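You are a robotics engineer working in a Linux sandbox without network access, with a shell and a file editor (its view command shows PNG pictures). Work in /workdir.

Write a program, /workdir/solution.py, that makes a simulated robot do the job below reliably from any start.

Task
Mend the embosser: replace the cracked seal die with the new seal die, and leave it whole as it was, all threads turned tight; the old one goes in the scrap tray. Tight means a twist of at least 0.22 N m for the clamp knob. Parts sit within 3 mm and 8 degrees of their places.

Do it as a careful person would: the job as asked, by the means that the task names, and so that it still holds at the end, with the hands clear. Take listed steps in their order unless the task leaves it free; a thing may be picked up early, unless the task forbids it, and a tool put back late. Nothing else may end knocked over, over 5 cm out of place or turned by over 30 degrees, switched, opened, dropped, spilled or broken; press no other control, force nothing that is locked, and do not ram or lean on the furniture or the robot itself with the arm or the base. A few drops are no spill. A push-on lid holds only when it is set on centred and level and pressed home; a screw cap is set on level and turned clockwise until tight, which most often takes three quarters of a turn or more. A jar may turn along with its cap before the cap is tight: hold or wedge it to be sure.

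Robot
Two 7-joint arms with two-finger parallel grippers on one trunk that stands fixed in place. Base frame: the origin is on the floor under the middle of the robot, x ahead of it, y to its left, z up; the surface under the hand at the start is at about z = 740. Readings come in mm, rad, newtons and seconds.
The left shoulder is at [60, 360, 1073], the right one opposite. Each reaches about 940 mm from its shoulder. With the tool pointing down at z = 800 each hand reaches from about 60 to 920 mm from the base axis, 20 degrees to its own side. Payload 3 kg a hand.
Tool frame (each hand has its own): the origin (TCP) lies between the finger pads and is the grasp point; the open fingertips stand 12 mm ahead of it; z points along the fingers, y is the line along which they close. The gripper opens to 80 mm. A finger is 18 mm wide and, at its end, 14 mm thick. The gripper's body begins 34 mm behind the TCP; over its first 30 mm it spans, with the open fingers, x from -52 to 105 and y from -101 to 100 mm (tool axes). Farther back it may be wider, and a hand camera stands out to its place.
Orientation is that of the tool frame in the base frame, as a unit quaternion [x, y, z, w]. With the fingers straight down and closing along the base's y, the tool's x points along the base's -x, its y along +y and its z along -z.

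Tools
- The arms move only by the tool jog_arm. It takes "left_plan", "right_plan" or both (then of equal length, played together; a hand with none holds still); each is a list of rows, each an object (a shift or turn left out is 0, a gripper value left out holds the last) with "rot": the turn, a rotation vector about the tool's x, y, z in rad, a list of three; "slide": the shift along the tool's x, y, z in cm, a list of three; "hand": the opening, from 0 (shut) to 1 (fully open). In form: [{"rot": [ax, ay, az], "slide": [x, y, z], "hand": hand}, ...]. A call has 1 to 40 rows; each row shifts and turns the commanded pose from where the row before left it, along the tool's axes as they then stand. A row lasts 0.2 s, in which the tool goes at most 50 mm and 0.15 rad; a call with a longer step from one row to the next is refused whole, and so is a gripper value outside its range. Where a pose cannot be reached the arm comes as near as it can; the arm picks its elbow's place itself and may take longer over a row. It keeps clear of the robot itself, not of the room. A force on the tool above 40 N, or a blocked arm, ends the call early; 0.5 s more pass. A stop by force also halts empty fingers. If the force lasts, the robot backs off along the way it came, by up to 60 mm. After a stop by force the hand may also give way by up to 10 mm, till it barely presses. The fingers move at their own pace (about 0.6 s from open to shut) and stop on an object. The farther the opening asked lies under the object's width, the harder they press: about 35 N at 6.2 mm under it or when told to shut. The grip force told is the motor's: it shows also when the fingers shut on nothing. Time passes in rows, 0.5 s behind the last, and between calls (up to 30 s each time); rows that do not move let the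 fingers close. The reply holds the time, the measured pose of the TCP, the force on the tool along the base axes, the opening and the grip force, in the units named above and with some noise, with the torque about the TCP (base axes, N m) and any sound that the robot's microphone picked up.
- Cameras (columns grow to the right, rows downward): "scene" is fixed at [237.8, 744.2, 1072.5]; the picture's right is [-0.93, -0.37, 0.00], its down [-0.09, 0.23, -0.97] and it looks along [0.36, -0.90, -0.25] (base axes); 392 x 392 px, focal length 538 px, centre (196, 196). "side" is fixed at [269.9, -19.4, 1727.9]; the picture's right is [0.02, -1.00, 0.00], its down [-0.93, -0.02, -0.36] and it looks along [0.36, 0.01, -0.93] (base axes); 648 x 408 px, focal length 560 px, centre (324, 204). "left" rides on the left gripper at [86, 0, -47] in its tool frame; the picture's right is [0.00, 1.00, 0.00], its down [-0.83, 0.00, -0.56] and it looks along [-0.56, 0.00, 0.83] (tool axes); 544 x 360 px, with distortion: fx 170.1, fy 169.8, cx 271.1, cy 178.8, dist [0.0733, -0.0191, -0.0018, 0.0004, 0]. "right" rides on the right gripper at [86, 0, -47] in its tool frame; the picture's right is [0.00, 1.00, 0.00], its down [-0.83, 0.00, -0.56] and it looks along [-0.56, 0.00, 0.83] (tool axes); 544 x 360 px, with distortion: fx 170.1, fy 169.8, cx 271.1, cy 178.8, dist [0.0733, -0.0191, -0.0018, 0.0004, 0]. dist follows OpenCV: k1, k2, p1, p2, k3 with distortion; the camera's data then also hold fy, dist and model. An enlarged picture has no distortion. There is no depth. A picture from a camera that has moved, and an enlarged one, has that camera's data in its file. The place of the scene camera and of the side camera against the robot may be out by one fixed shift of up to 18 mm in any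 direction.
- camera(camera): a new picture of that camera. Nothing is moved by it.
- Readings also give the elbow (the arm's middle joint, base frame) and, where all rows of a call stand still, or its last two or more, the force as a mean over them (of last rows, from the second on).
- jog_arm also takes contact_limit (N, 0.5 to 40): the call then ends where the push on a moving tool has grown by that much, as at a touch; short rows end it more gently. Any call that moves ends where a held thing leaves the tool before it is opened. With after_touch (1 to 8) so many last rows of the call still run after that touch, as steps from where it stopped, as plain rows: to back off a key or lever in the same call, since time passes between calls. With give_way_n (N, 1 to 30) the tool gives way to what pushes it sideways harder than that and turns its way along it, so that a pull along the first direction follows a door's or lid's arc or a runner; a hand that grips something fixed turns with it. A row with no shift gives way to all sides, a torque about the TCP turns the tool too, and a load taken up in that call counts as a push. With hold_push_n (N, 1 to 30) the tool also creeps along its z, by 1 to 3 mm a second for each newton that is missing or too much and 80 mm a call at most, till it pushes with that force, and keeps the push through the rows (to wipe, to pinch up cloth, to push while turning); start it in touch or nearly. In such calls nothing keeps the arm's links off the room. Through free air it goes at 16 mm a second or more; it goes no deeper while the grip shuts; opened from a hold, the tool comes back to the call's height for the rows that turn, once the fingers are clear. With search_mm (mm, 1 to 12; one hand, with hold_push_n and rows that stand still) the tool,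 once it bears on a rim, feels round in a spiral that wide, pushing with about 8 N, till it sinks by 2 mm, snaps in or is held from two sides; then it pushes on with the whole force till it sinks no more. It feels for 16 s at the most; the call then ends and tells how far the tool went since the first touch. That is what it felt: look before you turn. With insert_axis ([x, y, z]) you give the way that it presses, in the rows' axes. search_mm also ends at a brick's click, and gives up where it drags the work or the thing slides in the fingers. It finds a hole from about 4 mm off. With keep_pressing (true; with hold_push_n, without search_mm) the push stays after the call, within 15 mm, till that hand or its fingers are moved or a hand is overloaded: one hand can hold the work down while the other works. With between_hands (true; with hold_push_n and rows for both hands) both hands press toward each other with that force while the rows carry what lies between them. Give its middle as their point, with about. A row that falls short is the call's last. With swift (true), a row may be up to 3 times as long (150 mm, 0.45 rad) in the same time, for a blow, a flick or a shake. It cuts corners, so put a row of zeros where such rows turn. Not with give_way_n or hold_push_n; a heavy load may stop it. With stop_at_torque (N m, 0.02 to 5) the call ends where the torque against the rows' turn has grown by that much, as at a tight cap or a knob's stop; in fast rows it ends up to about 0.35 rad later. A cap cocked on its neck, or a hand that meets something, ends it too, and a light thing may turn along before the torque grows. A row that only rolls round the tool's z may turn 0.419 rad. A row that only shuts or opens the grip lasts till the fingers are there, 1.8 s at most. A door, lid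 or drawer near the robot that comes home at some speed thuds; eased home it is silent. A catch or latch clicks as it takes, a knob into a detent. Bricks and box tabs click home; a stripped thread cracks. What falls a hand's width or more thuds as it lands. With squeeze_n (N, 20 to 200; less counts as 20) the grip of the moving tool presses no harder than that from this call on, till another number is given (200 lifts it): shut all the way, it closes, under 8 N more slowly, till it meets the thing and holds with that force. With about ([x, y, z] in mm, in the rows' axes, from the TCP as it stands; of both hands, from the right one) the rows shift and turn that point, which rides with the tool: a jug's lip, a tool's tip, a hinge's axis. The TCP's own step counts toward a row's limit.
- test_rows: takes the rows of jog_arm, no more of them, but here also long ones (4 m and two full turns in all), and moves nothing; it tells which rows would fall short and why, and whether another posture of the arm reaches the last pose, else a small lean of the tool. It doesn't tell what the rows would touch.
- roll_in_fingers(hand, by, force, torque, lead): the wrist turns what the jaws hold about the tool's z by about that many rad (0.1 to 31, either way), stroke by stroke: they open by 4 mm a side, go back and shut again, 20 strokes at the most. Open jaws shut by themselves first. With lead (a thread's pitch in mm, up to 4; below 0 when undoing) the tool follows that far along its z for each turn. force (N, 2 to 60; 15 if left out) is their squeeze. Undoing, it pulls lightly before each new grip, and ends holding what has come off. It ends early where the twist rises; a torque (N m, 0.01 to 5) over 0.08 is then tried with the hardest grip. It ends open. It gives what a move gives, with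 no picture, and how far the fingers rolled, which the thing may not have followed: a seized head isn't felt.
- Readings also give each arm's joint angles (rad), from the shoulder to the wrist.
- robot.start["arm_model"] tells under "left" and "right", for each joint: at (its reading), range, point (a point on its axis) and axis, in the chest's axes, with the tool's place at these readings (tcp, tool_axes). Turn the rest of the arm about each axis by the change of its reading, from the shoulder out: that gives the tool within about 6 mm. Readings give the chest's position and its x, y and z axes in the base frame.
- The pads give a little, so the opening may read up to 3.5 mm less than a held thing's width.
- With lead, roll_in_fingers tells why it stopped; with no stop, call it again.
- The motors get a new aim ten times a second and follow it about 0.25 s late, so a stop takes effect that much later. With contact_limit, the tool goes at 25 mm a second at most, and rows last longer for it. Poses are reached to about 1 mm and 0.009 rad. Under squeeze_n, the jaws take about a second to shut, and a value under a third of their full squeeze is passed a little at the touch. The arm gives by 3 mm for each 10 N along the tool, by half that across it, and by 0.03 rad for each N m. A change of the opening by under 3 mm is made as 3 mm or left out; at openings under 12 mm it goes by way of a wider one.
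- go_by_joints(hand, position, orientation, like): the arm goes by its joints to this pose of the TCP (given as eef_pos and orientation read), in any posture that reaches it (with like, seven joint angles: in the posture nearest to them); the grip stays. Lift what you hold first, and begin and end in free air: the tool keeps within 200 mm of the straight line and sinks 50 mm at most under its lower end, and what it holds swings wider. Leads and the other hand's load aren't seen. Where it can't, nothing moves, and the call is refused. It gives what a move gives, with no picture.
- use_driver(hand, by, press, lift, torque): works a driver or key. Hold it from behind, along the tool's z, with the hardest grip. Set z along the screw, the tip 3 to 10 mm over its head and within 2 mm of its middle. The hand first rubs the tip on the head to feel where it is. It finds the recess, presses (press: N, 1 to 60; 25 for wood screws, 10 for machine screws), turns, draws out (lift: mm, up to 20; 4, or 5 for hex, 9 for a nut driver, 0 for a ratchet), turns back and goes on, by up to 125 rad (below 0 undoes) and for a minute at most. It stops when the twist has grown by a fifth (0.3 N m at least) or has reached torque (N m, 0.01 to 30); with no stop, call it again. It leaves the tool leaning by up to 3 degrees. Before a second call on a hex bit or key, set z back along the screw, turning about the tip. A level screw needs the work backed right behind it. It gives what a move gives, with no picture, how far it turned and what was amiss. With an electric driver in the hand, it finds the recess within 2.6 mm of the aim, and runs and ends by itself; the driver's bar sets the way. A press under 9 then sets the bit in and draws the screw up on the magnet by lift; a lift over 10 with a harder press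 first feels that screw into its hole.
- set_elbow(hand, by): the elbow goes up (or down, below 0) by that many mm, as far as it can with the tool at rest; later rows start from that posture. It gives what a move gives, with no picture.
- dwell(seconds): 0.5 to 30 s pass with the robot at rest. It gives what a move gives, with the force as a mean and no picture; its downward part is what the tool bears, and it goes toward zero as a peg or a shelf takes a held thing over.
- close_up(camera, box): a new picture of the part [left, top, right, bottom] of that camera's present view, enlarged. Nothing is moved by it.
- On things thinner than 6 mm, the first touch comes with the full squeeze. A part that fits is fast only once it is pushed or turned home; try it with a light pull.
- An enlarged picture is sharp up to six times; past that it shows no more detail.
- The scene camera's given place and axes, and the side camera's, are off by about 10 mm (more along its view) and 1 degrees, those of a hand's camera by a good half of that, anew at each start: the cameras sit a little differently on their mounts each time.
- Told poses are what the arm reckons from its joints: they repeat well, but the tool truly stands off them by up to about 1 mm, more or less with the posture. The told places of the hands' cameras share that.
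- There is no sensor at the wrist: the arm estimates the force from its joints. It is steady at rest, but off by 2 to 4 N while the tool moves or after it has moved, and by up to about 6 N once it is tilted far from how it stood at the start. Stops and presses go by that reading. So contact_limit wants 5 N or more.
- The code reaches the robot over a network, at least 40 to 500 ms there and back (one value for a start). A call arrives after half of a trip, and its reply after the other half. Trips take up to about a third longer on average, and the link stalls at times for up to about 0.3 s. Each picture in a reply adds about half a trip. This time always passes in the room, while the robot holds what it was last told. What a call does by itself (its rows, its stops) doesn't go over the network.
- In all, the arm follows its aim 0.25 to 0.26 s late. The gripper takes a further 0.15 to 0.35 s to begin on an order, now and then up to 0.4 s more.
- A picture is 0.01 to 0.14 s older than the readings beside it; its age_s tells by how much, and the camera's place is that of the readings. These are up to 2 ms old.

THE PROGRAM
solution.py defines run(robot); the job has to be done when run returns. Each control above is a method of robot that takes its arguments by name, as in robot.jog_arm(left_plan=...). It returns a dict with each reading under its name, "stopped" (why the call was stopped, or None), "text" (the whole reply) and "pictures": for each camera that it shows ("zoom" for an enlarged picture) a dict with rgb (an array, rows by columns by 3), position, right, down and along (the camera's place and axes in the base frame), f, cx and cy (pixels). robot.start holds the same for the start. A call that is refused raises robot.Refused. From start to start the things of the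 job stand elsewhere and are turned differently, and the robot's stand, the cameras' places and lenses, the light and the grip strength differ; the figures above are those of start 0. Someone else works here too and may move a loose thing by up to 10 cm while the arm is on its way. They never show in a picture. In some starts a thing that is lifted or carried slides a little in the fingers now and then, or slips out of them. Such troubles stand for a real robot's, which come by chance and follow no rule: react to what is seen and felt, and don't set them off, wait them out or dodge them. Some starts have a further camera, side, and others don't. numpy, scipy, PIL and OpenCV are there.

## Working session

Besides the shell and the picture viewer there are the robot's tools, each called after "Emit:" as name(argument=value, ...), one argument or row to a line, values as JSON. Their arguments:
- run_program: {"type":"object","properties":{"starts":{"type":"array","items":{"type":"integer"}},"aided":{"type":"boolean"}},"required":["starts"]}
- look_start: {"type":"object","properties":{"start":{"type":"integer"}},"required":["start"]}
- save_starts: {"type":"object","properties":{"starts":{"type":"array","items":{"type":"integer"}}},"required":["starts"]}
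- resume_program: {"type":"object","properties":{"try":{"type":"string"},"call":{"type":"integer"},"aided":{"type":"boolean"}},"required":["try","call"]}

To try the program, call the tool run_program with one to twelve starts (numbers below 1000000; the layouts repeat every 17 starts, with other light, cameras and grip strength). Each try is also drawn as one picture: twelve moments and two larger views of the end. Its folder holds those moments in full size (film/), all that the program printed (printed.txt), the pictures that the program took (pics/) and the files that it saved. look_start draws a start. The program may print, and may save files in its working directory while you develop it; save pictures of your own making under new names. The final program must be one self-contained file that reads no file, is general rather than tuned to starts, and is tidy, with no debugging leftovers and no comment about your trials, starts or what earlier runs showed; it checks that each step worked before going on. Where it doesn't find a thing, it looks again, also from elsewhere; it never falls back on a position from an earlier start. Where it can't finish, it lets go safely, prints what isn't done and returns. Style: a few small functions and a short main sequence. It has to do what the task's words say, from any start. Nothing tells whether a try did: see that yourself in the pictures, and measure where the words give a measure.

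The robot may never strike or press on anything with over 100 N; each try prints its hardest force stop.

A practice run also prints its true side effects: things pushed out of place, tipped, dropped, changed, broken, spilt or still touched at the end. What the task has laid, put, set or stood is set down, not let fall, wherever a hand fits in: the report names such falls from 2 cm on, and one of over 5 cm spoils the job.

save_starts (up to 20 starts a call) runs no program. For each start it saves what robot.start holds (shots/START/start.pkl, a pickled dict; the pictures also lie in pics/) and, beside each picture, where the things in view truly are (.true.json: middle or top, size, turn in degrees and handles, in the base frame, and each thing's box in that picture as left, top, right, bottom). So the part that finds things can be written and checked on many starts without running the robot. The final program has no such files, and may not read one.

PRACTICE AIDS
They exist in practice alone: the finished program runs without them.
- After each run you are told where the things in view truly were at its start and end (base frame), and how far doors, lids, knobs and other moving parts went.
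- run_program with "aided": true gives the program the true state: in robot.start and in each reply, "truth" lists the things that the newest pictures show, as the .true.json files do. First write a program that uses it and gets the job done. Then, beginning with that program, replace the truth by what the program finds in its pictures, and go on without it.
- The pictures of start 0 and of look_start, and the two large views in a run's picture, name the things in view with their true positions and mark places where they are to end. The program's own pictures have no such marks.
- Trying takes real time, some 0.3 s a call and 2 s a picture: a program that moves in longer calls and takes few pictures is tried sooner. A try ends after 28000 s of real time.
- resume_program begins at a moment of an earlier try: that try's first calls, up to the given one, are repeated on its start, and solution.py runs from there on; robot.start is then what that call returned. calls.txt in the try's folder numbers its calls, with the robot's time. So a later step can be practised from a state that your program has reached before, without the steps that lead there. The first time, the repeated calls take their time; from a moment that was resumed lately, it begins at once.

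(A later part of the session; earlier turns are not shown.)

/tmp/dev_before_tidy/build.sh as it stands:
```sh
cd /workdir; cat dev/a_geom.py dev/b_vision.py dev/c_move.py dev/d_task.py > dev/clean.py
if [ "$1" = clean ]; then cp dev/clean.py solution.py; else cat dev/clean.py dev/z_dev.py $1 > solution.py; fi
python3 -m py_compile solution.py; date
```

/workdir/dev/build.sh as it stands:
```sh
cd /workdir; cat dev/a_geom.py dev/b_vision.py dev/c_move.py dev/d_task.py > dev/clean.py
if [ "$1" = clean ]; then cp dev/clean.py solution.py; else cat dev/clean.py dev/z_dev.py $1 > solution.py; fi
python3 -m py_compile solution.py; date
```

```bash
cd /workdir && bash dev/build.sh clean && cmp solution.py dev/final_048.py; wc -l solution.py && cat dev/d_task.py
```

```text
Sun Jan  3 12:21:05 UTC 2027
1174 solution.py


# ---------------------------------------------------------------- finding

FLAT = [6, 6, 0.01, 1e-4, 1e-4, 0.3]
NEARBY = [2, 2, 2, 0.02, 0.02, 0.1]
ANY_WAY = [8, 8, 8, 0.2, 0.2, 0.3]
LOOKOUTS = [(600, 100, 0), (540, 220, 0.3), (640, 250, -1.2), (600, -80, 0.6)]


def could_lie(cell, points, others):
    """Whether a thing with these points would be amid bare table, and neither in the air nor inside another."""
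    row, column = np.maximum((middle(points) - MAP[0, 0])[:2] // 10 - 5, 0).astype(int)
    return (cell.bare[row:row + 11, column:column + 11].sum() > 45
            and hovering(points, others) < 12 and hovering(middle(points)[None], others) > 0)


def spot(cell, view, name, near=(620, 0), within=480, least=0.7):
    """Recognise a thing in a wide view and note its rough pose: its likely poses, none if it is not there."""
    fallen, others = name in cell.fallen, [] if name == "base" else cell.solids(without=name)
    attitudes = [attitude for _, attitude in (RESTS[name] if fallen else [UPRIGHT])]
    yaws = turns(5 if name == "knob" and not fallen else 12 if "die" in name else 24)
    rests = [frame(yaw=yaw) @ standing(name, attitude, TABLE_Z + z)
             for attitude, yaw, z in product(attitudes, yaws, (0, 22, 42, 64, 92) if fallen else (0,))]

    def allowed(pose):
        if not 300 < pose[0, 3] < 960 or norm(pose[:2, 3] - near) > within:
            return False
        return not fallen or could_lie(cell, apply(pose, RIMS[name]), others)

    tray = placed(SHAPES["tray"], cell.loose["tray"]) if "tray" in cell.known(without=name) else []
    found = recognise(view, cell.assembly() if name == "base" else SHAPES[name], rests, allowed, others + tray)
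    if not found or found[0][0] < least:
        return []
    pose = found[0][1]
    if name == "base":
        cell.base = pose
    else:
        cell.loose[name] = pose
    cell.bare |= (abs(MAP - middle(cell.points(name))) < np.ptp(cell.points(name), axis=0) / 2 + 25)[..., :2].all(2)
    here = [guess for _, guess in found if norm(apply(guess, middle(RIMS[name])) - middle(cell.points(name))) < 40]
    return [guess for attitude in attitudes for guess in [g for g in here if g[2, :3] @ attitude[2, :3] > 0.99][:7]]


def survey(cell, names):
    """Look with both hands' cameras from where they stand, and search for what they do not show."""
    missing = set(names)
    for hand in SIDE:
        cell.hand = hand
        view = cell.look()
        missing -= {name for name in names if name in missing and spot(cell, view, name)}
    for name in sorted(missing):
        search(cell, name)


def search(cell, name):
    """Look over the table from one place after another till the thing is seen clearly, or else at all."""
    hands = [cell.hand] if cell.held else sorted(SIDE, key=lambda hand: hand != cell.hand)
    for least, hand, (x, y, yaw) in product((0.8, 0.7), hands, LOOKOUTS):
        use(cell, hand)
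        cell.rise(280)
        cell.move(frame(x, y * SIDE[hand], TABLE_Z + 290, yaw * SIDE[hand], 0.15) @ DOWN)
        if spot(cell, cell.look(), name, least=least):
            return
    raise Failure(f"the {name} could not be found")


def use(cell, hand):
    """Make this the working hand, with its elbow up and the other hand out of its way."""
    cell.hand = "left" if hand == "right" else "right"
    if abs(cell.tool()[1, 3]) < 450:
        cell.stand_back()
    cell.hand, cell.base = hand, cell.bases.get(hand, cell.base)
    if cell.cramp() > 0.9:
        cell.call("set_elbow", hand=hand, by=300)
    if cell.cramp() > 1.3:
        cell.stand_back()


def visit(cell, target, yaw, aside=60):
    """Go to a clear pose, turned about like this, that holds the camera over the target or that far short of it."""
    points, boxes, options = cell.obstacles(), gripper(80), []
    for turn, height, back, way in product(turns(12), (100, 140, 180), (30, 60, 90, 120), (0, 50, 100, 150)):
        cost = abs(wrap(turn)) * 1.5 + height / 60 + abs(back - aside) / 25 + way / 20 + cell.whim()
        home = shoulder(cell.hand)[:2] - target[:2]
        pose = frame(*(target[:2] + way * home / norm(home)), target[2] + height, yaw + turn) @ frame(86 - back) @ DOWN
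        options.append((cost + strain(cell.hand, pose), pose))
    for cost, pose in sorted(options, key=lambda option: option[0]):
        if cost < np.inf and gap(pose, boxes, points) > (60 if cell.held or cell.fallen else 25):
            return cell.travel(pose)
    raise Mishap("there is no place to look from")


def calibrate(cell):
    """See the embosser from several sides, to learn both its pose and how this hand's camera sits."""
    views, side, rough = [], -SIDE[cell.hand], cell.base
    for yaw, aside in ((-1.0 * side, 30), (0, 90), (1.4 * side, 60), (2.9 * side, 120)):
        visit(cell, cell.base[:3, 3] + [0, 0, 60], yaw, aside)
        if not views:
            wide = cell.look()
            if not cell.bases and spot(cell, wide, "base", rough[:2, 3], 80) and not cell.setbacks:
                cell.base = frame(*cell.base[:3, 3], heading(rough))
        views.append(cell.look(apply(cell.base, corners_of(cell.assembly()))))
    for shift in [(0, 0), *disc(14, corners=6)]:
        seen, base = fit(views, cell.assembly(), frame(*shift) @ cell.base, [8, 8, 0.01, 1e-4, 1e-4, 0.1],
                         (30, 27, 24, 20, 16, 14, 12, 10, 8, 6, 4, 2, 1.5, 1.5), cell.mounts[cell.hand])
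        if seen > 0.6:
            break
    else:
        cell.mounts[cell.hand][:] = 0
        raise Mishap("the embosser's outline does not fit the pictures")
    cell.base = cell.bases[cell.hand] = base
    for name in ("new die", "tray"):
        if name in cell.loose and name not in cell.fallen:
            spot(cell, wide, name, cell.loose[name][:2, 3], 50)


def work_with(cell, hand):
    use(cell, hand)
    if hand not in cell.bases:
        calibrate(cell)


def measure(cell, name, yaws=(0,)):
    """Fit a loose thing in an enlarged view from where the hand stands; False if it is not where it was."""
    pose = cell.loose[name]
    load = placed(SHAPES[cell.held.name], cell.tool() @ cell.held.inside) if cell.held else []
    guesses = [pose @ frame(yaw=yaw) for yaw in yaws]
    seen, found = best_fit([cell.look(cell.points(name), load)], SHAPES[name], guesses, FLAT)
    if seen > 0.45:
        cell.loose[name] = found
    return seen > 0.45


def examine(cell, name, guesses):
    """Find out from three sides how a fallen thing lies; False if none of the guesses fits."""
    points, others, views = cell.points(name), cell.solids(without=name), []
    for yaw in (-2.1, 0, 2.1) if cell.wound() < 0 else (2.1, 0, -2.1):
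        visit(cell, middle(points), heading(cell.tool()) - cell.wound() + yaw, 120)
        views.append(cell.look(points, others))
    fits = [fit(views, SHAPES[name], guess, ANY_WAY, (12, 9, 7, 5, 4, 3, 2, 1.5, 1.2)) for guess in guesses]
    scores = [seen - 0.03 * min(abs(hovering(apply(pose, RIMS[name]), others)), 5) for seen, pose in fits]
    if max(scores) < 0.52:
        return False
    pose = fits[np.argmax(scores)][1]
    if name in MARKS:
        flipped = pose @ frame(z=2 * GRIPS[name][0].centre[2], roll=np.pi)
        pose = max((pose, flipped), key=lambda guess: marked(views, name, guess))
    cell.loose[name] = pose
    cell.fallen.discard(name)
    return True


def locate(cell, name):
    """Measure a loose thing from right above it, following it if it has been moved."""
    for attempt in range(4):
        before = cell.points(name)
        if name in RESTS and (attempt > 1 or lean(cell.loose[name]) > 0.1 or before[:, 2].min() > TABLE_Z + 8):
            cell.fallen.add(name)
        fallen = name in cell.fallen
        awkward = {hand: abs(norm((middle(before) - shoulder(hand))[:2]) - 600) for hand in SIDE}
        if fallen and not cell.held and awkward[cell.hand] > 190:
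            work_with(cell, min(SIDE, key=awkward.get))
        visit(cell, np.r_[middle(before)[:2], before[:, 2].max() + 50 * fallen], heading(cell.tool()))
        guesses = spot(cell, cell.look(), name, middle(before)[:2], 400 if fallen else 200)
        if guesses and attempt % 2 == 0 and norm(middle(cell.points(name)) - middle(before)) > 40:
            continue
        yaws = turns(8) if "die" in name else (-0.15, 0, 0.15)
        if guesses and (examine(cell, name, guesses) if fallen else measure(cell, name, yaws)):
            return
        if fallen or not guesses:
            hand = cell.hand
            with suppress(Failure if attempt < 2 else ()):
                search(cell, name)
            use(cell, hand)
    raise Mishap(f"the {name} could not be measured")


def inspect_load(cell):
    """Measure how the held thing now sits in the fingers; a shift to the side takes a clear fit to be believed."""
    name, pose = cell.held.name, cell.tool() @ cell.held.inside
    guesses = [raised(pose, z) @ frame(yaw=yaw)
               for z, yaw in product((0, -3.5, 3.5, -7, -10.5), (0, -0.15, 0.15) if "die" in name else (0,))]
    seen, found = best_fit([cell.look(apply(pose, RIMS[name]))], SHAPES[name], guesses, [2, 2, 2, 0.015, 0.015, 0.1])
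    if seen > (0.5 if norm((found - pose)[:2, 3]) < 2.8 else 0.9):
        cell.held = cell.held._replace(inside=inv(cell.tool()) @ found)


def seated(cell, name):
    """Look whether a part of the embosser sits in its place."""
    pose = cell.pose(name)
    guesses = [pose @ frame(z=z, yaw=yaw) for z, yaw in product((0, 5), (0, -0.26, 0.26) if name == "knob" else (0,))]
    seen, found = best_fit([cell.look(cell.points(name), cell.solids(without=name))], SHAPES[name], guesses, NEARBY)
    distance, angle = apart(pose, found)
    return seen > 0.45 and (distance < 5 if name == "knob" else distance < 3 and angle < 0.14)


def on_stud(cell, name):
    """Whether this is the knob and it stands on its stud, either way up."""
    return name == "knob" and norm(middle(cell.points(name)) - middle(apply(cell.base @ HOME[name], RIMS[name]))) < 12


def in_tray(cell, name):
    """Look whether the thing lies in the tray."""
    for thing in (name, "tray"):
        if thing in cell.fallen or not measure(cell, thing):
            locate(cell, thing)
    inside = apply(inv(cell.loose["tray"]), cell.points(name))
    return (abs(inside[:, :2]) < RIMS["tray"][:, :2].max(0)).all() and inside[:, 2].min() < 9


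# ---------------------------------------------------------------- planning

LAST_RESORT = 100


@cache
def grasps(name):
    """(cost, grip, tool pose in the thing's frame) for all slants at which the open gripper clears the thing."""
    found = []
    for rank, grip in enumerate(GRIPS[name]):
        for yaw, tilt in product(grip.yaws, turns(48)):
            grasp = frame(*grip.centre, roll=grip.roll) @ frame(yaw=yaw, tilt=tilt) @ frame(z=grip.back) @ DOWN
            if gap(grasp, gripper(grip.width + 10), RIMS[name]) > 0.5:
                found.append((2 * rank + (1.5 * abs(wrap(2 * yaw)) if "die" in name else 0), grip, grasp))
    return found


def pinches(name, pose):
    """Like grasps, but from straight above however the thing lies: the last resort where it is hemmed in."""
    points, found = apply(pose, RIMS[name]), []
    for yaw in turns(24):
        tool = frame(*middle(points)[:2], max(middle(points)[2], points[:, 2].min() + 13.5), yaw) @ DOWN
        width = 2 * abs(apply(inv(tool), points)[:, 1]).max()
        if width < 60 and gap(tool, gripper(width + 10), points) > 0.5:
            found.append((LAST_RESORT, Grip(width), inv(pose) @ tool))
    return found


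def effort(hand, pose, grip, points, floor):
    """The cost of having the fingers at this pose, over this floor: the arm's strain and the want of room."""
    boxes = gripper(grip.width + 10)
    if pose[2, 2] > -0.55 or bottom(pose, boxes) < floor + 1 or strain(hand, pose) == np.inf:
        return np.inf
    points = points[points[:, 2] > bottom(pose, boxes) + 2]
    room = gap(pose, boxes, points)
    if room < 3 or gap(pose, gripper(grip.width - 6)[:4], points) < 2:
        return np.inf
    return strain(hand, pose) + max(0, 25 - room) / 4


def plan(cell, name, where, hands, least):
    """The cheapest (hand, grip, tool pose on the thing, goal) that takes the thing there for less than least."""
    points = cell.obstacles(without=name)
    if cell.held:
        picks = [(0, cell.hand, cell.held.grip, inv(cell.held.inside))]
    else:
        pose, floor = cell.pose(name), cell.points(name)[:, 2].min()
        picks = [(cost + effort(hand, pose @ grasp, grip, points, floor) + 0.5 * (hand != cell.hand) + cell.whim()
                  + LAST_RESORT * cell.balked(hand, pose @ grasp), hand, grip, grasp)
                 for hand, (cost, grip, grasp) in product(hands, grasps(name) + pinches(name, pose))]
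        if on_stud(cell, name):
            picks = [pick for pick in picks if abs(pick[3][2, 2]) > 0.99]
    if where == "embosser" or name in cell.fitted:
        picks = [pick for pick in picks if pick[2] is GRIPS[name][0] and lean(pick[3]) > np.pi - 0.08]
    goals = [(cost, goal, apply(goal, RIMS[name])[:, 2].min())
             for cost, goal in sorted(targets(cell, name, where), key=lambda goal: goal[0])]
    best = None
    for pick_cost, hand, grip, grasp in sorted(picks, key=lambda pick: pick[0]):
        for goal_cost, goal, floor in goals:
            if pick_cost + goal_cost >= least:
                break
            cost = (pick_cost + goal_cost + effort(hand, goal @ grasp, grip, points, floor)
                    + LAST_RESORT / 2 * cell.balked(hand, goal @ grasp))
            if cost < least:
                least, best = cost, (hand, grip, grasp, goal)
    return best


def resting_places(cell, name):
    """Roomy places on the table, with costs that favour those within both hands' easy reach, and standing upright."""
    points, places = cell.obstacles(without=name)[::2, :2], []
    now = cell.tool() @ cell.held.inside if cell.held else cell.pose(name)
    roomy, nearest = (75, 440) if lean(now) < 0.5 else (180, 500)
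    for place in MAP[::3, ::3][cell.bare[::3, ::3]]:
        reach = np.array([norm((place - shoulder(hand))[:2]) for hand in SIDE])
        room = norm(points - place[:2], axis=1).min() - RIMS[name][:, 0].max()
        if room > 35 and place[0] > 420 and reach.min() > nearest and reach.max() < 900:
            cost = (norm((place - now[:3, 3])[:2]) / 200 + max(0, roomy - room) / 10 + cell.whim()
                    + np.maximum(0, abs(reach - 630) - 110).sum() / 30)
            places.append((cost, frame(*place[:2], 0, heading(cell.base))))
    liked = 2 * cell.whim()
    rests = [(30 * rank + 20 * abs(tilt) + abs(wrap(yaw - liked)), standing(name, frame(yaw=yaw, tilt=tilt) @ attitude))
             for (rank, attitude), tilt, yaw in product(RESTS[name], (0, -0.26, 0.26), turns(8))]
    return [(cost + extra, place @ rest) for (cost, place), (extra, rest)
            in product(sorted(places, key=lambda place: place[0])[:40], rests)]


def targets(cell, name, where):
    """(cost, pose) for each way in which the thing may end on the table, in the tray or in the embosser."""
    if where == "table":
        return resting_places(cell, name)
    if where == "tray":
        return [(np.hypot(x, y) / 12, cell.loose["tray"] @ frame(x, y, 4, yaw))
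                for x, y, yaw in product((-14, 0, 14), (-24, -12, 0, 12, 24), turns(12))]
    if name == "knob":
        return [(0, cell.base @ HOME[name] @ frame(z=THREAD_LENGTH, yaw=yaw)) for yaw in turns(16)]
    return [(0, cell.base @ HOME[name])]


def route(cell, name, where, hands):
    """Plan to take the thing there in one go or, failing that, to a better place or attitude on the table."""
    for place, limit in ((where, LAST_RESORT), ("table", np.inf)):
        best = plan(cell, name, place, hands, limit)
        if best:
            return place, *best
    raise Mishap(f"the {name} cannot be reached")


# ---------------------------------------------------------------- handling

def seize(cell, name, grip, grasp):
    """Look at the thing once more from just above, go down round it and shut the fingers."""
    cell.grip(grip.width + 11)
    cell.travel(cell.pose(name) @ grasp @ frame(z=-60 if name == "head" else -35))
    if name in cell.loose and not measure(cell, name):
        raise Mishap(f"the {name} has been moved")
    pose = cell.pose(name)
    cell.move(pose @ grasp @ frame(z=-22), 15)
    if cell.feel(pose @ grasp, 7) > 3:
        raise Mishap(f"the fingers met something over the {name}")
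    if on_stud(cell, name):
        unscrew(cell)
        pose = cell.tool() @ inv(grasp)
    cell.grip(0)
    if grip.centre is None:
        grip = Grip(max(cell.opening(), 15))
    if abs(cell.opening() - grip.width) > 4:
        raise Mishap(f"the fingers did not close on the {name}")
    cell.held = Hold(name, grip, inv(cell.tool()) @ pose)
    cell.fitted.discard(name)
    cell.fallen.discard(name)
    cell.loose.pop(name, None)


def roll_up(cell):
    """Stand the head up from its side by leading its dome over its lower edge; False where there is no room."""
    lying, points = cell.loose["head"], cell.obstacles(without="head")
    way, options = -np.sign(lying[2, 1]), []
    edge = frame(y=19 * way)
    poses = [lying @ edge @ frame(roll=way * angle) @ inv(edge) for angle in np.linspace(0, lean(lying), 9)]
    domes = [apply(pose, np.array(DOME_GRIP.centre)) for pose in poses]
    for hand, yaw in product(SIDE, DOME_GRIP.yaws):
        yaw += np.arctan2(lying[1, 0], lying[0, 0])
        tools = [frame(*dome, yaw) @ frame(z=DOME_GRIP.back) @ DOWN for dome in domes]
        cost = max(effort(hand, tool, DOME_GRIP, points, TABLE_Z) for tool in tools) + (hand != cell.hand)
        options.append((cost, hand, tools))
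    cost, hand, tools = min(options, key=lambda option: option[0])
    if cost == np.inf or gap(poses[-1], np.array([[RIMS["head"].min(0), RIMS["head"].max(0)]]), points) < 15:
        return False
    work_with(cell, hand)
    seize(cell, "head", DOME_GRIP, inv(lying) @ tools[0])
    shift = cell.tool() - tools[0]
    for tool, pose in zip(tools[1:], poses[1:]):
        cell.held = cell.held._replace(inside=inv(tool) @ pose)
        cell.move(raised(frame(*shift[:2, 3]) @ tool, 1.5), 4)
    let_go(cell, cell.tool() @ cell.held.inside)
    cell.move(raised(cell.tool(), 60), 15)
    cell.lose("head", cell.pose("head"))
    return True


def pick(cell, name, where):
    """Take the thing up with the hand and the grip that suit where it is to go."""
    located = name in cell.fallen or lean(cell.pose(name)) > 0.1
    if located:
        locate(cell, name)
    if name == "head" and abs(cell.pose(name)[2, 1]) > 0.95 and roll_up(cell):
        locate(cell, name)
    work_with(cell, route(cell, name, where, SIDE)[1])
    if where == "tray":
        locate(cell, "tray")
    if name in cell.loose and not located:
        locate(cell, name)
    seize(cell, name, *route(cell, name, where, [cell.hand])[2:4])
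    lift(cell)


def lift(cell):
    """Draw the held thing straight up till it is free; a knob that holds fast is let go, not forced."""
    name, pose = cell.held.name, cell.tool() @ cell.held.inside
    on_post = name == "head" and norm((pose - cell.base)[:2, 3]) < 10
    goal = raised(cell.tool(), cell.base[2, 3] + 115 - pose[2, 3] if on_post else 20)
    if name != "knob":
        cell.move(goal, 6)
    elif cell.follow(goal, 6, contact_limit=15):
        let_go(cell, pose)
        cell.lose(name, pose)
        raise Mishap("the knob holds fast")


def let_go(cell, pose):
    """Open the fingers from the held thing, which stays at this pose."""
    held, cell.held = cell.held, None
    cell.loose[held.name] = pose
    cell.grip(held.grip.width + 11)


def unscrew(cell):
    """Turn the knob off its stud, squeezing harder if it takes long; the fingers end holding it.

    A loose knob may be caught on the thread's very end, so it is first turned in a little.
    """
    if "knob" in cell.loose:
        cell.call("roll_in_fingers", hand=cell.hand, by=2, lead=THREAD_PITCH, force=15)
    cell.lose("knob", cell.pose("knob"))
    for force in (30, 30, 30, 30, 45, 60, 60):
        reply = cell.call("roll_in_fingers", hand=cell.hand, by=-31, lead=-THREAD_PITCH, force=force)
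        if "come off" in (reply["stopped"] or ""):
            return
        if cell.opening() < 25:
            break
    raise Mishap("the knob did not come off")


def tighten(cell, knob):
    """Centre the open fingers on the knob and turn it down till the wrist feels the torque."""
    grip, drawn_in = GRIPS["knob"][0], 0.0
    cell.move(frame(*apply(knob, np.array(grip.centre)) + [0, 0, grip.back], heading(cell.tool())) @ DOWN, 3)
    for _ in range(4):
        reply = cell.call("roll_in_fingers", hand=cell.hand, by=31, lead=THREAD_PITCH, force=15, torque=TIGHT_TORQUE)
        drawn_in += reply["fingers rolled"] / (2 * np.pi) * THREAD_PITCH
        if "rose to the torque" in (reply["stopped"] or ""):
            if drawn_in < THREAD_LENGTH - 1.5:
                raise Mishap("the knob jammed before it was down")
            return
    raise Mishap("the knob did not get tight")


def sink(cell, name, goal):
    """Lower the held part into its fit, feeling for the opening where it lands on a rim."""
    for _ in range(4):
        if cell.feel(raised(cell.tool(), goal[2, 3] - 3 - cell.tool()[2, 3]), 5) < 5.5:
            return
        cell.jog([{}] * 5, hold_push_n={"head": 2, "knob": 5}.get(name, 8), search_mm=3)
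    raise Mishap(f"the {name} did not go into its place")


def set_down(cell, name, place, grasp, goal):
    """Carry the held thing over its goal, see how it hangs, lower it till it bears and let go."""
    rim = {"head": 64, "knob": 7}.get(name, 6) if place == "embosser" else 24 if place == "tray" else 0
    cell.travel(raised(goal @ grasp, rim + 20))
    if place == "tray":
        before = cell.loose["tray"]
        if not measure(cell, "tray") or apart(before, cell.loose["tray"])[0] > 6:
            locate(cell, "tray")
            raise Mishap("the tray has been moved")
    inspect_load(cell)
    tool = goal @ inv(cell.held.inside)
    cell.move(raised(tool, rim + 6), 8)
    if place == "embosser":
        sink(cell, name, tool)
    elif cell.feel(raised(tool, -0.5), 6) > 6:
        cell.bare &= norm(MAP[..., :2] - goal[:2, 3], axis=2) > 25
        raise Mishap(f"the {name} met something on the way down")
    let_go(cell, frame(*(cell.tool() @ cell.held.inside - goal)[:2, 3]) @ goal)


def put(cell, name, where):
    """Set the held thing down and look at it; True if it is now where it was meant to go."""
    place, _, _, grasp, goal = route(cell, name, where, [cell.hand])
    set_down(cell, name, place, grasp, goal)
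    if place == "embosser":
        pose = cell.loose.pop(name)
        cell.fitted.add(name)
        if name == "knob":
            tighten(cell, pose)
    cell.move(raised(cell.tool(), 60), 15)
    if lean(goal) > 0.1 or lean(cell.tool()) < np.pi - 0.5:
        cell.lose(name, cell.pose(name))
        if place == "table":
            return False
    if not {"embosser": seated, "tray": in_tray, "table": measure}[place](cell, name):
        cell.lose(name, cell.pose(name))
        raise Mishap(f"the {name} is not where it was put")
    return place == where


def bring(cell, name, where):
    """Take a part to the table, the tray or its place in the embosser, by way of the table where need be."""
    troubled = False
    for attempt in range(TRIES):
        cell.setbacks = attempt
        try:
            if troubled and not cell.held:
                cell.grip(max(cell.opening(), GRIPS[name][0].width + 11))
                cell.rise(160)
                if where == "tray" and attempt > 3 and name in cell.loose and in_tray(cell, name):
                    return
            regrip = cell.held and attempt % 2 == 0
            if not cell.held:
                pick(cell, name, where)
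            troubled = False
            if put(cell, name, "table" if regrip else where) and (where == "table" or not regrip):
                return
        except Mishap as mishap:
            print("Trying again:", mishap)
            troubled = True
    raise Failure(f"the {name} could not be brought to the {where}")


def withdraw(cell):
    """Set down what is still held and take the hand clear."""
    with suppress(Mishap, Failure):
        if cell.held:
            put(cell, cell.held.name, "table")
    with suppress(Mishap):
        if cell.held:
            cell.feel(raised(cell.tool(), TABLE_Z + 13 - cell.tool()[2, 3]), 6)
            let_go(cell, cell.tool() @ cell.held.inside)
        cell.stand_back()


STEPS = [("knob", "table"), ("head", "table"), ("old die", "tray"),
         ("new die", "embosser"), ("head", "embosser"), ("knob", "embosser")]


def run(robot):
    cell, steps = Cell(robot), list(STEPS)
    try:
        survey(cell, ["base", "tray", "new die"])
        while steps:
            bring(cell, *steps[0])
            steps.pop(0)
        print("The embosser is mended.")
    except (Mishap, Failure) as trouble:
        print(f"Stopped: {trouble}. Not done:", ", ".join(f"{name} to the {where}" for name, where in steps))
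    withdraw(cell)
```

```bash
cd /workdir && cat dev/a_geom.py dev/c_move.py
```

```text
"""Mend the embosser: knob off, head off, cracked die to the tray, new die in, head on, knob tight.

Things are found with the hand cameras by fitting their outlines. Lengths are in mm, angles in rad,
and poses are 4 x 4 matrices in the base frame.
"""
from collections import namedtuple
from contextlib import suppress
from functools import cache
from itertools import product

import cv2
import numpy as np
from numpy.linalg import inv, norm
from scipy.ndimage import map_coordinates
from scipy.spatial import ConvexHull
from scipy.spatial.transform import Rotation

TABLE_Z = 740.0
SIDE = {"left": 1, "right": -1}
DOWN = np.diag([-1.0, 1.0, -1.0, 1.0])
QUARTER = np.pi / 2
THREAD_PITCH, THREAD_LENGTH, TIGHT_TORQUE = 1.25, 7.0, 0.35
TRIES = 20


class Mishap(Exception):
    """A step did not work; it may be tried again."""


class Failure(Exception):
    """A step cannot be done."""


# ---------------------------------------------------------------- poses

def rigid(shift, turn):
    pose = np.eye(4)
    pose[:3, :3], pose[:3, 3] = turn.as_matrix(), shift
    return pose


def frame(x=0.0, y=0.0, z=0.0, yaw=0.0, tilt=0.0, roll=0.0):
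    return rigid([x, y, z], Rotation.from_euler("ZYX", [yaw, tilt, roll]))


def screw(six):
    return rigid(six[:3], Rotation.from_rotvec(six[3:]))


def apply(pose, points):
    return points @ pose[:3, :3].T + pose[:3, 3]


def raised(pose, by):
    pose = pose.copy()
    pose[2, 3] += by
    return pose


def wrap(angle):
    return (angle + np.pi) % (2 * np.pi) - np.pi


def heading(pose):
    return np.arctan2(-pose[0, 1], pose[1, 1])


def lean(pose):
    """The angle between the pose's z axis and straight up."""
    return np.arccos(np.clip(pose[2, 2], -1, 1))


def apart(a, b):
    """Distance and angle between two poses."""
    return norm(a[:3, 3] - b[:3, 3]), Rotation.from_matrix(a[:3, :3].T @ b[:3, :3]).magnitude()


def turns(count):
    return np.arange(count) * 2 * np.pi / count


# ---------------------------------------------------------------- shapes: lists of (corners of a convex solid, colour)

TABLE, RED, BRASS, BRONZE, BLACK, GREY, STEEL, FACE = range(8)


def disc(radius, x=0.0, y=0.0, corners=24):
    angles = turns(corners) + np.pi / corners
    return np.c_[x + radius * np.cos(angles), y + radius * np.sin(angles)]


def oblong(half_x, half_y, x=0.0, cut=0.0):
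    return np.array([[x + i * (half_x - a), j * (half_y - cut + a)] for i, j, a in product((-1, 1), (-1, 1), (0, cut))])


def prism(outline, *heights):
    return np.vstack([np.c_[outline, np.full(len(outline), z)] for z in heights])


def chamfered(outline, height, by):
    inner = outline - by * np.sign(outline - outline.mean(0))
    return np.r_[prism(outline, by, height - by), prism(inner, 0, height)]


def placed(shape, pose):
    return [(apply(pose, corners), colour) for corners, colour in shape]


def corners_of(shape):
    return np.vstack([corners for corners, _ in shape])


def middle(points):
    return (points.min(0) + points.max(0)) / 2


def along(polygon, sides, step):
    """Evenly spaced points on a closed polygon whose sides have these lengths, and the side of each."""
    way = np.r_[0, np.cumsum(sides)]
    steps = np.arange(step / 2, way[-1], step)
    points = [np.interp(steps, way, np.r_[axis, axis[0]]) for axis in polygon.T]
    return np.array(points).T, np.searchsorted(way, steps) - 1


def rims(shape):
    """Points along the level edges of an upright shape."""
    points = []
    for corners, _ in shape:
        for z in np.unique(corners[:, 2]):
            level = corners[corners[:, 2] == z]
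            level = level[ConvexHull(level[:, :2]).vertices]
            points.append(along(level, norm(np.roll(level, -1, 0) - level, axis=1), 8)[0])
    return np.vstack(points)


def hovering(points, solids):
    """How far the lowest of the points is above the table or the solids under it."""
    floor = np.full(len(points), TABLE_Z)
    for corners, _ in solids:
        sides = ConvexHull(corners[:, :2]).equations
        over = (points[:, :2] @ sides[:, :2].T + sides[:, 2] < 0).all(1)
        floor[over] = np.maximum(floor[over], corners[:, 2].max())
    return (points[:, 2] - floor).min()


DIE, DIE_HEIGHT = np.maximum(disc(20.7, corners=48), [-15.8, -np.inf]), 15.2
DOME = np.vstack([prism(disc(17.9 * np.cos(a), -40), 71.8 + 9.2 * np.sin(a)) for a in np.linspace(-1.4, 1.4, 11)])
# The first solid of each shape is the one that is looked for in a wide view.
SHAPES = {
    "base": [(chamfered(oblong(76.8, 41.4, -2.6, 2.4), 19.6, 2.4), RED),
             (prism(oblong(11.8, 63.7), 0, 3.7), RED),
             (prism(disc(5.3, 0, 54), 6.9), STEEL), (prism(disc(5.3, 0, -54), 6.9), STEEL),
             (prism(disc(28.7, -40), 25.3), STEEL),
             (prism(disc(22.6, 40), 20, 40), RED),
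             (prism(oblong(8.05, 8.05, 40), 40, 64, 85.5), STEEL), (prism(disc(4.1, 40), 87, 103), STEEL)],
    "head": [(DOME, BLACK),
             (prism(disc(20.1, -40), 0, 9), BRASS),
             (prism(oblong(24, 13.6), 22.2, 47.1), RED),
             (chamfered(oblong(17.6, 17.6, 40, 1.8), 49.2, 1.8), RED),
             (prism(oblong(8.05, 8.05, 40), 49.3), BLACK),
             (prism(disc(17.6, -40), 17.7, 51), RED)],
    "knob": [(np.vstack([prism(disc(radius, corners=8), z)
                         for radius, z in ((12.3, 6), (18.7, 9.3), (18.7, 22.6), (17.4, 23.8))]), BLACK),
             (prism(disc(12.3, corners=8), 0, 6), BLACK)],
    "old die": [(prism(DIE, 5.2, DIE_HEIGHT), BRONZE), (prism(DIE, 0, 5.2), BRONZE)],
    "new die": [(prism(DIE, 5.2, DIE_HEIGHT - 0.1), BRASS), (prism(DIE, 0, 5.2), BRASS),
                (prism(DIE, DIE_HEIGHT), FACE)],
    "tray": [(prism(oblong(50.1, 65.1, cut=6.5), 0, 26.6), GREY)],
}
RIMS = {name: rims(shape) for name, shape in SHAPES.items()}
HOME = {"old die": frame(-40, 0, 20), "new die": frame(-40, 0, 20), "head": frame(0, 0, 40),
        "knob": frame(40, 0, 90, np.pi / 8)}

# The ways in which a part can lie, as (quarter turns from upright, attitude).
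UPRIGHT, UPSIDE_DOWN = (0, frame()), (2, frame(tilt=np.pi))
ON_EDGE = [(1, frame(tilt=-QUARTER)), (1.2, frame(tilt=QUARTER))]
RESTS = {"old die": [UPRIGHT, *ON_EDGE], "new die": [UPRIGHT, *ON_EDGE, UPSIDE_DOWN],
         "knob": [UPRIGHT, *ON_EDGE, (1.4, frame(tilt=1.0)), UPSIDE_DOWN],
         "head": [UPRIGHT, (1, frame(roll=QUARTER)), (1, frame(roll=-QUARTER))]}
# The seal's ring and the knob's bore, as (their face, radii round its middle, how much darker the darkest must be).
MARKS = {"new die": (frame(z=DIE_HEIGHT), np.linspace(12.3, 16.3, 17), 0.07),
         "knob": (frame(roll=np.pi), np.linspace(2, 10, 17), 0.4)}

# The fingers close on a centre, with the TCP that far back from it. A part's first grip is the one for fitting it.
Grip = namedtuple("Grip", "width centre back yaws roll", defaults=[None, 0, (), 0])
DIE_GRIPS = [Grip(41, (0, 0, 7.6), 11.4, [yaw for yaw in turns(24) if abs(np.cos(yaw)) > 0.7]),
             Grip(41, (0, 0, 7.6), 13.5, [0, np.pi]), Grip(36.5, (2.5, 0, 7.6), 11.4, [-QUARTER, QUARTER])]
GRIPS = {"old die": DIE_GRIPS, "new die": DIE_GRIPS,
         "knob": [Grip(35, (0, 0, 16), 3, turns(8)), Grip(35, (0, 0, 16), 10.5, turns(8))],
         "head": [Grip(28, (6, 0, 35), 7, [np.pi]), Grip(28, (6, 0, 35), 9, [0]),
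                  Grip(25, (4, 0, 34.6), 3, [0, np.pi], QUARTER)]}
DOME_GRIP = Grip(36, (-40, 0, 71.8), 4, [-QUARTER, QUARTER])


def standing(name, attitude, z=TABLE_Z):
    """The pose that has the thing's middle over the origin and its lowest point at this height."""
    points = apply(attitude, RIMS[name])
    return frame(*-middle(points)[:2], z - points[:, 2].min()) @ attitude


# ---------------------------------------------------------------- moving

MAP_X, MAP_Y = np.meshgrid(np.arange(200, 1100, 10.0), np.arange(-700, 700, 10.0), indexing="ij")
MAP = np.dstack([MAP_X, MAP_Y, np.full_like(MAP_X, TABLE_Z)])
WRIST_RANGE, EASY_POSTURE = 2.72, [0, 0, 0, 2.2, 0, 1, 0]
Hold = namedtuple("Hold", "name grip inside")


def tool_pose(readings, hand):
    return rigid(readings[hand + "_eef_pos"], Rotation.from_quat(readings[hand + "_orientation"]))


def shoulder(hand):
    return np.array([60.0, 360.0 * SIDE[hand], 1073.0])


def twist(hand, pose):
    """How far the last wrist joint would stand from the middle of its range."""
    x, y, _ = pose[:3, 3] - shoulder(hand)
    return wrap(heading(pose) - np.arctan2(y, x) + 0.865 * SIDE[hand])


def strain(hand, pose):
    """0 for an easy pose, more for a slanted one or near the arm's limits, infinite beyond them."""
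    back = shoulder(hand) - pose[:3, 3] + 207 * pose[:3, 2]
    depth = back @ pose[:3, 2]
    stretch = np.hypot(depth, norm(back - depth * pose[:3, 2]) - 88)
    slant = np.pi - lean(pose)
    turned = abs(twist(hand, pose)) + slant
    if not 380 < stretch < 714 or turned > WRIST_RANGE:
        return np.inf
    return max(0, stretch - 670) / 12 + max(0, turned - 2.2) * 3 + 6 * slant


def gripper(opening):
    """Boxes (low corner, high corner) round the fingers, body, wrist and camera, in the tool frame."""
    return np.array([[[-10, -opening / 2 - 15, -8], [10, -opening / 2, 12]],
                     [[-10, opening / 2, -8], [10, opening / 2 + 15, 12]],
                     [[-11, -opening / 2 - 27, -34], [11, -opening / 2, -8]],
                     [[-11, opening / 2, -34], [11, opening / 2 + 27, -8]],
                     [[-22, -103, -60], [22, 103, -34]],
                     [[-31, -105, -108], [31, 105, -60]],
                     [[-53, -18, -108], [108, 18, -42]],
                     [[-45, -105, -165], [45, 105, -108]],
                     [[-110, -110, -330], [110, 110, -165]]])


def bottom(pose, boxes):
    """The height of the lowest corner of the boxes that ride with this pose."""
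    return pose[2, 3] + (boxes * pose[2, :3]).min(1).sum(1).min()


def gap(pose, boxes, points):
    """The least distance from the points to the boxes that ride with this pose."""
    local = apply(inv(pose), points[norm(points[:, :2] - (pose[:2, 3] - 170 * pose[:2, 2]), axis=1) < 260])[:, None]
    outside = np.maximum(0, np.maximum(boxes[:, 0] - local, local - boxes[:, 1]))
    return np.sqrt((outside ** 2).sum(2).min(initial=1e4))


def between(start, goal, turn, step):
    """Poses along the straight way, on which the heading changes by this turn."""
    tip = Rotation.from_matrix((inv(start) @ frame(yaw=-turn) @ goal)[:3, :3]).as_rotvec()
    shift = goal[:3, 3] - start[:3, 3]
    count = int(max(norm(shift) / step, (abs(turn) + norm(tip)) / 0.14)) + 1
    return [rigid(start[:3, 3] + t * shift, Rotation.from_rotvec([0, 0, t * turn])
                  * Rotation.from_matrix(start[:3, :3]) * Rotation.from_rotvec(t * tip))
            for t in np.linspace(0, 1, count + 1)]


class Cell:
    """The robot, with one hand at work at a time, and what it has learnt about the table."""

    def __init__(self, robot):
        self.robot, self.readings = robot, dict(robot.start)
        self.hand, self.held = None, None
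        self.mounts = {hand: np.zeros(6) for hand in SIDE}
        self.base, self.bases = None, {}
        self.fitted, self.loose, self.fallen = {"old die", "head", "knob"}, {}, set()
        self.bare = np.zeros(MAP_X.shape, bool)
        self.setbacks, self.chance, self.beyond = 0, np.random.default_rng(0), []

    def call(self, control, **arguments):
        """Use one of the robot's controls, and notice if the held thing is gone after it."""
        try:
            reply = getattr(self.robot, control)(**arguments)
        except self.robot.Refused as refusal:
            raise Mishap(f"the robot refused a call: {refusal}") from refusal
        self.readings.update(reply)
        if self.held and (self.opening() < self.held.grip.width - 7 or "left the tool" in (reply.get("stopped") or "")):
            name, pose, self.held = self.held.name, self.tool() @ self.held.inside, None
            self.lose(name, raised(pose, -max(0, hovering(apply(pose, RIMS[name]), self.solids()))))
            raise Mishap(f"the {name} slipped out of the fingers")
        return reply

    def jog(self, rows, **options):
        return self.call("jog_arm", **{self.hand + "_plan": rows}, **options)

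    def tool(self):
        return tool_pose(self.readings, self.hand)

    def opening(self):
        return self.readings[self.hand + "_opening"]

    def wound(self):
        """The twist of the tool's present pose, counted the way round that the wrist has really gone."""
        joint = SIDE[self.hand] * (self.readings[self.hand + "_joint angles"][6] + np.pi / 4)
        return joint + wrap(twist(self.hand, self.tool()) - joint)

    def cramp(self):
        """How far the upper arm has turned away from its easy posture."""
        return abs(self.readings[self.hand + "_joint angles"][2])

    def whim(self):
        """A random cost after setbacks, so that a failed choice is not simply repeated."""
        return self.chance.random() * min(max(self.setbacks - 1, 0), 3)

    def balked(self, hand, pose):
        """Whether this arm has fallen short of a pose like this one."""
        return any(arm == hand and np.less(apart(goal, pose), (150, 0.3)).all() for arm, goal in self.beyond)

    def pose(self, name):
        if name == "base":
            return self.base
        return self.base @ HOME[name] if name in self.fitted else self.loose[name]

    def lose(self, name, pose):
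        """Note that the thing is somewhere near this pose and may lie any way up."""
        self.loose[name] = pose
        self.fitted.discard(name)
        self.fallen.add(name)

    def points(self, name):
        return apply(self.pose(name), RIMS[name])

    def known(self, without=None):
        names = list(self.loose) + (["base", *sorted(self.fitted)] if self.base is not None else [])
        return [name for name in names if name != without]

    def solids(self, without=None):
        """The solids of the known things but for the tray, which hides and bears little."""
        return [solid for name in self.known(without) if name != "tray"
                for solid in placed(SHAPES[name], self.pose(name))]

    def assembly(self):
        return SHAPES["base"] + [solid for name in sorted(self.fitted) for solid in placed(SHAPES[name], HOME[name])]

    def obstacles(self, without=None):
        """Points on the known things, and on a steep slope that rises over all that was never seen as bare table."""
        height = np.minimum(21 * cv2.distanceTransform(np.uint8(~self.bare), cv2.DIST_L2, 3), 300)
        slope = (height > 25) & (height < 300)
        return np.vstack([MAP[slope] + height[slope, None] * [0, 0, 1], *map(self.points, self.known(without))])

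    def way(self, start, goal, step):
        """Poses along the straight way from about here, turning the way round that the wrist allows."""
        turn, end = wrap(heading(goal) - heading(start)), twist(self.hand, goal)
        if abs(end) < WRIST_RANGE:
            turn -= 2 * np.pi * np.round((self.wound() + turn - end) / (2 * np.pi))
        return between(start, goal, turn, step)

    def follow(self, goal, step, **options):
        """Send the rows of the straight way to the goal; True where a force ended them."""
        path = self.way(self.tool(), goal, step)
        steps = [inv(a) @ b for a, b in zip(path, path[1:])]
        rows = [{"slide": (s[:3, 3] / 10).tolist(), "rot": Rotation.from_matrix(s[:3, :3]).as_rotvec().tolist()}
                for s in steps]
        return any("force" in (self.jog(rows[first:first + 40], **options)["stopped"] or "")
                   for first in range(0, len(rows), 40))

    def move(self, goal, step=40):
        """Go straight to the goal through free air."""
        for _ in range(2):
            if self.follow(goal, step):
                raise Mishap("the arm met something on its way")
            distance, angle = apart(self.tool(), goal)
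            if distance < 6 and angle < 0.08:
                return
            self.call("set_elbow", hand=self.hand, by=300)
        self.beyond.append((self.hand, goal))
        raise Mishap("the arm stopped short of its goal")

    def feel(self, goal, force):
        """Go slowly toward the goal till something is touched: how far above the goal that was."""
        self.follow(goal, 3, contact_limit=force)
        return self.tool()[2, 3] - goal[2, 3]

    def rise(self, height):
        """Go straight up to this height over the table, or as near as the arm comes."""
        if self.tool()[2, 3] < TABLE_Z + height - 5:
            self.follow(raised(self.tool(), TABLE_Z + height - self.tool()[2, 3]), 20)

    def travel(self, goal):
        """Go up, across at the lowest height that clears everything, and down."""
        start, boxes, points = self.tool(), gripper(self.opening()), self.obstacles()
        stops = [goal]
        if self.held:
            load = apply(self.held.inside, RIMS[self.held.name])
            boxes = np.r_[boxes, [[load.min(0), load.max(0)]]]
        if apart(start, goal)[1] > 0.1 or norm((start - goal)[:2, 3]) > 5:
            for z in np.arange(TABLE_Z + 70, TABLE_Z + 400, 10):
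                ends = [raised(pose, max(0, z - pose[2, 3])) for pose in (start, goal)]
                if all(min(bottom(pose, boxes) - TABLE_Z, gap(pose, boxes, points)) > 14
                       for pose in self.way(*ends, 10)):
                    break
            stops = [end for end, own in zip(ends, (start, goal)) if end[2, 3] > own[2, 3] + 1] + stops
        for stop in stops:
            self.move(stop, 25 if self.held else 40)

    def grip(self, opening):
        self.jog([{"hand": min(opening / 80, 1.0)}])

    def stand_back(self):
        """Go to this hand's own side, and unwind the arm there if it is cramped."""
        aside = [560, 500 * SIDE[self.hand], TABLE_Z + 240]
        self.rise(230)
        self.move(frame(*aside) @ DOWN)
        if self.cramp() > 0.9:
            self.call("go_by_joints", hand=self.hand, position=aside, orientation=[0, 1, 0, 0], like=EASY_POSTURE)

    def look(self, points=None, screen=()):
        """A wide view, whose bare table goes on the map, or an enlarged view of these points."""
        mount = self.mounts[self.hand]
        fingers = [(np.array(list(product(*box.T))), BLACK) for box in gripper(self.opening())[:4]]
        screen = placed(fingers, self.tool()) + list(screen)
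        if points is None:
            view = View(self.call("camera", camera=self.hand)["pictures"][self.hand], mount, screen)
            table = cv2.erode(np.uint8(view.colours() == TABLE), np.ones((3, 3)), borderValue=0)
            table[int(0.8 * len(table)):] = 0
            self.bare |= cv2.remap(table, np.float32(view.pixels(MAP)), None, cv2.INTER_NEAREST) > 0
            return view
        wide = self.wide_view()
        pixels = wide.pixels(points)
        half = np.clip((np.ptp(pixels, axis=0) / wide.size).max() * 0.5 + 0.04, 0.12, 0.5) * wide.size
        centre = np.clip(middle(pixels), half, wide.size - half)
        box = np.round(np.r_[centre - half, centre + half]).astype(int).tolist()
        return View(self.call("close_up", camera=self.hand, box=box)["pictures"]["zoom"], mount, screen)

    def wide_view(self):
        """The geometry of the hand's camera as it now stands, without a new picture."""
        start = self.robot.start
        view = View(start["pictures"][self.hand], self.mounts[self.hand])
        view.told = self.tool() @ inv(tool_pose(start, self.hand)) @ view.told
        return view
```

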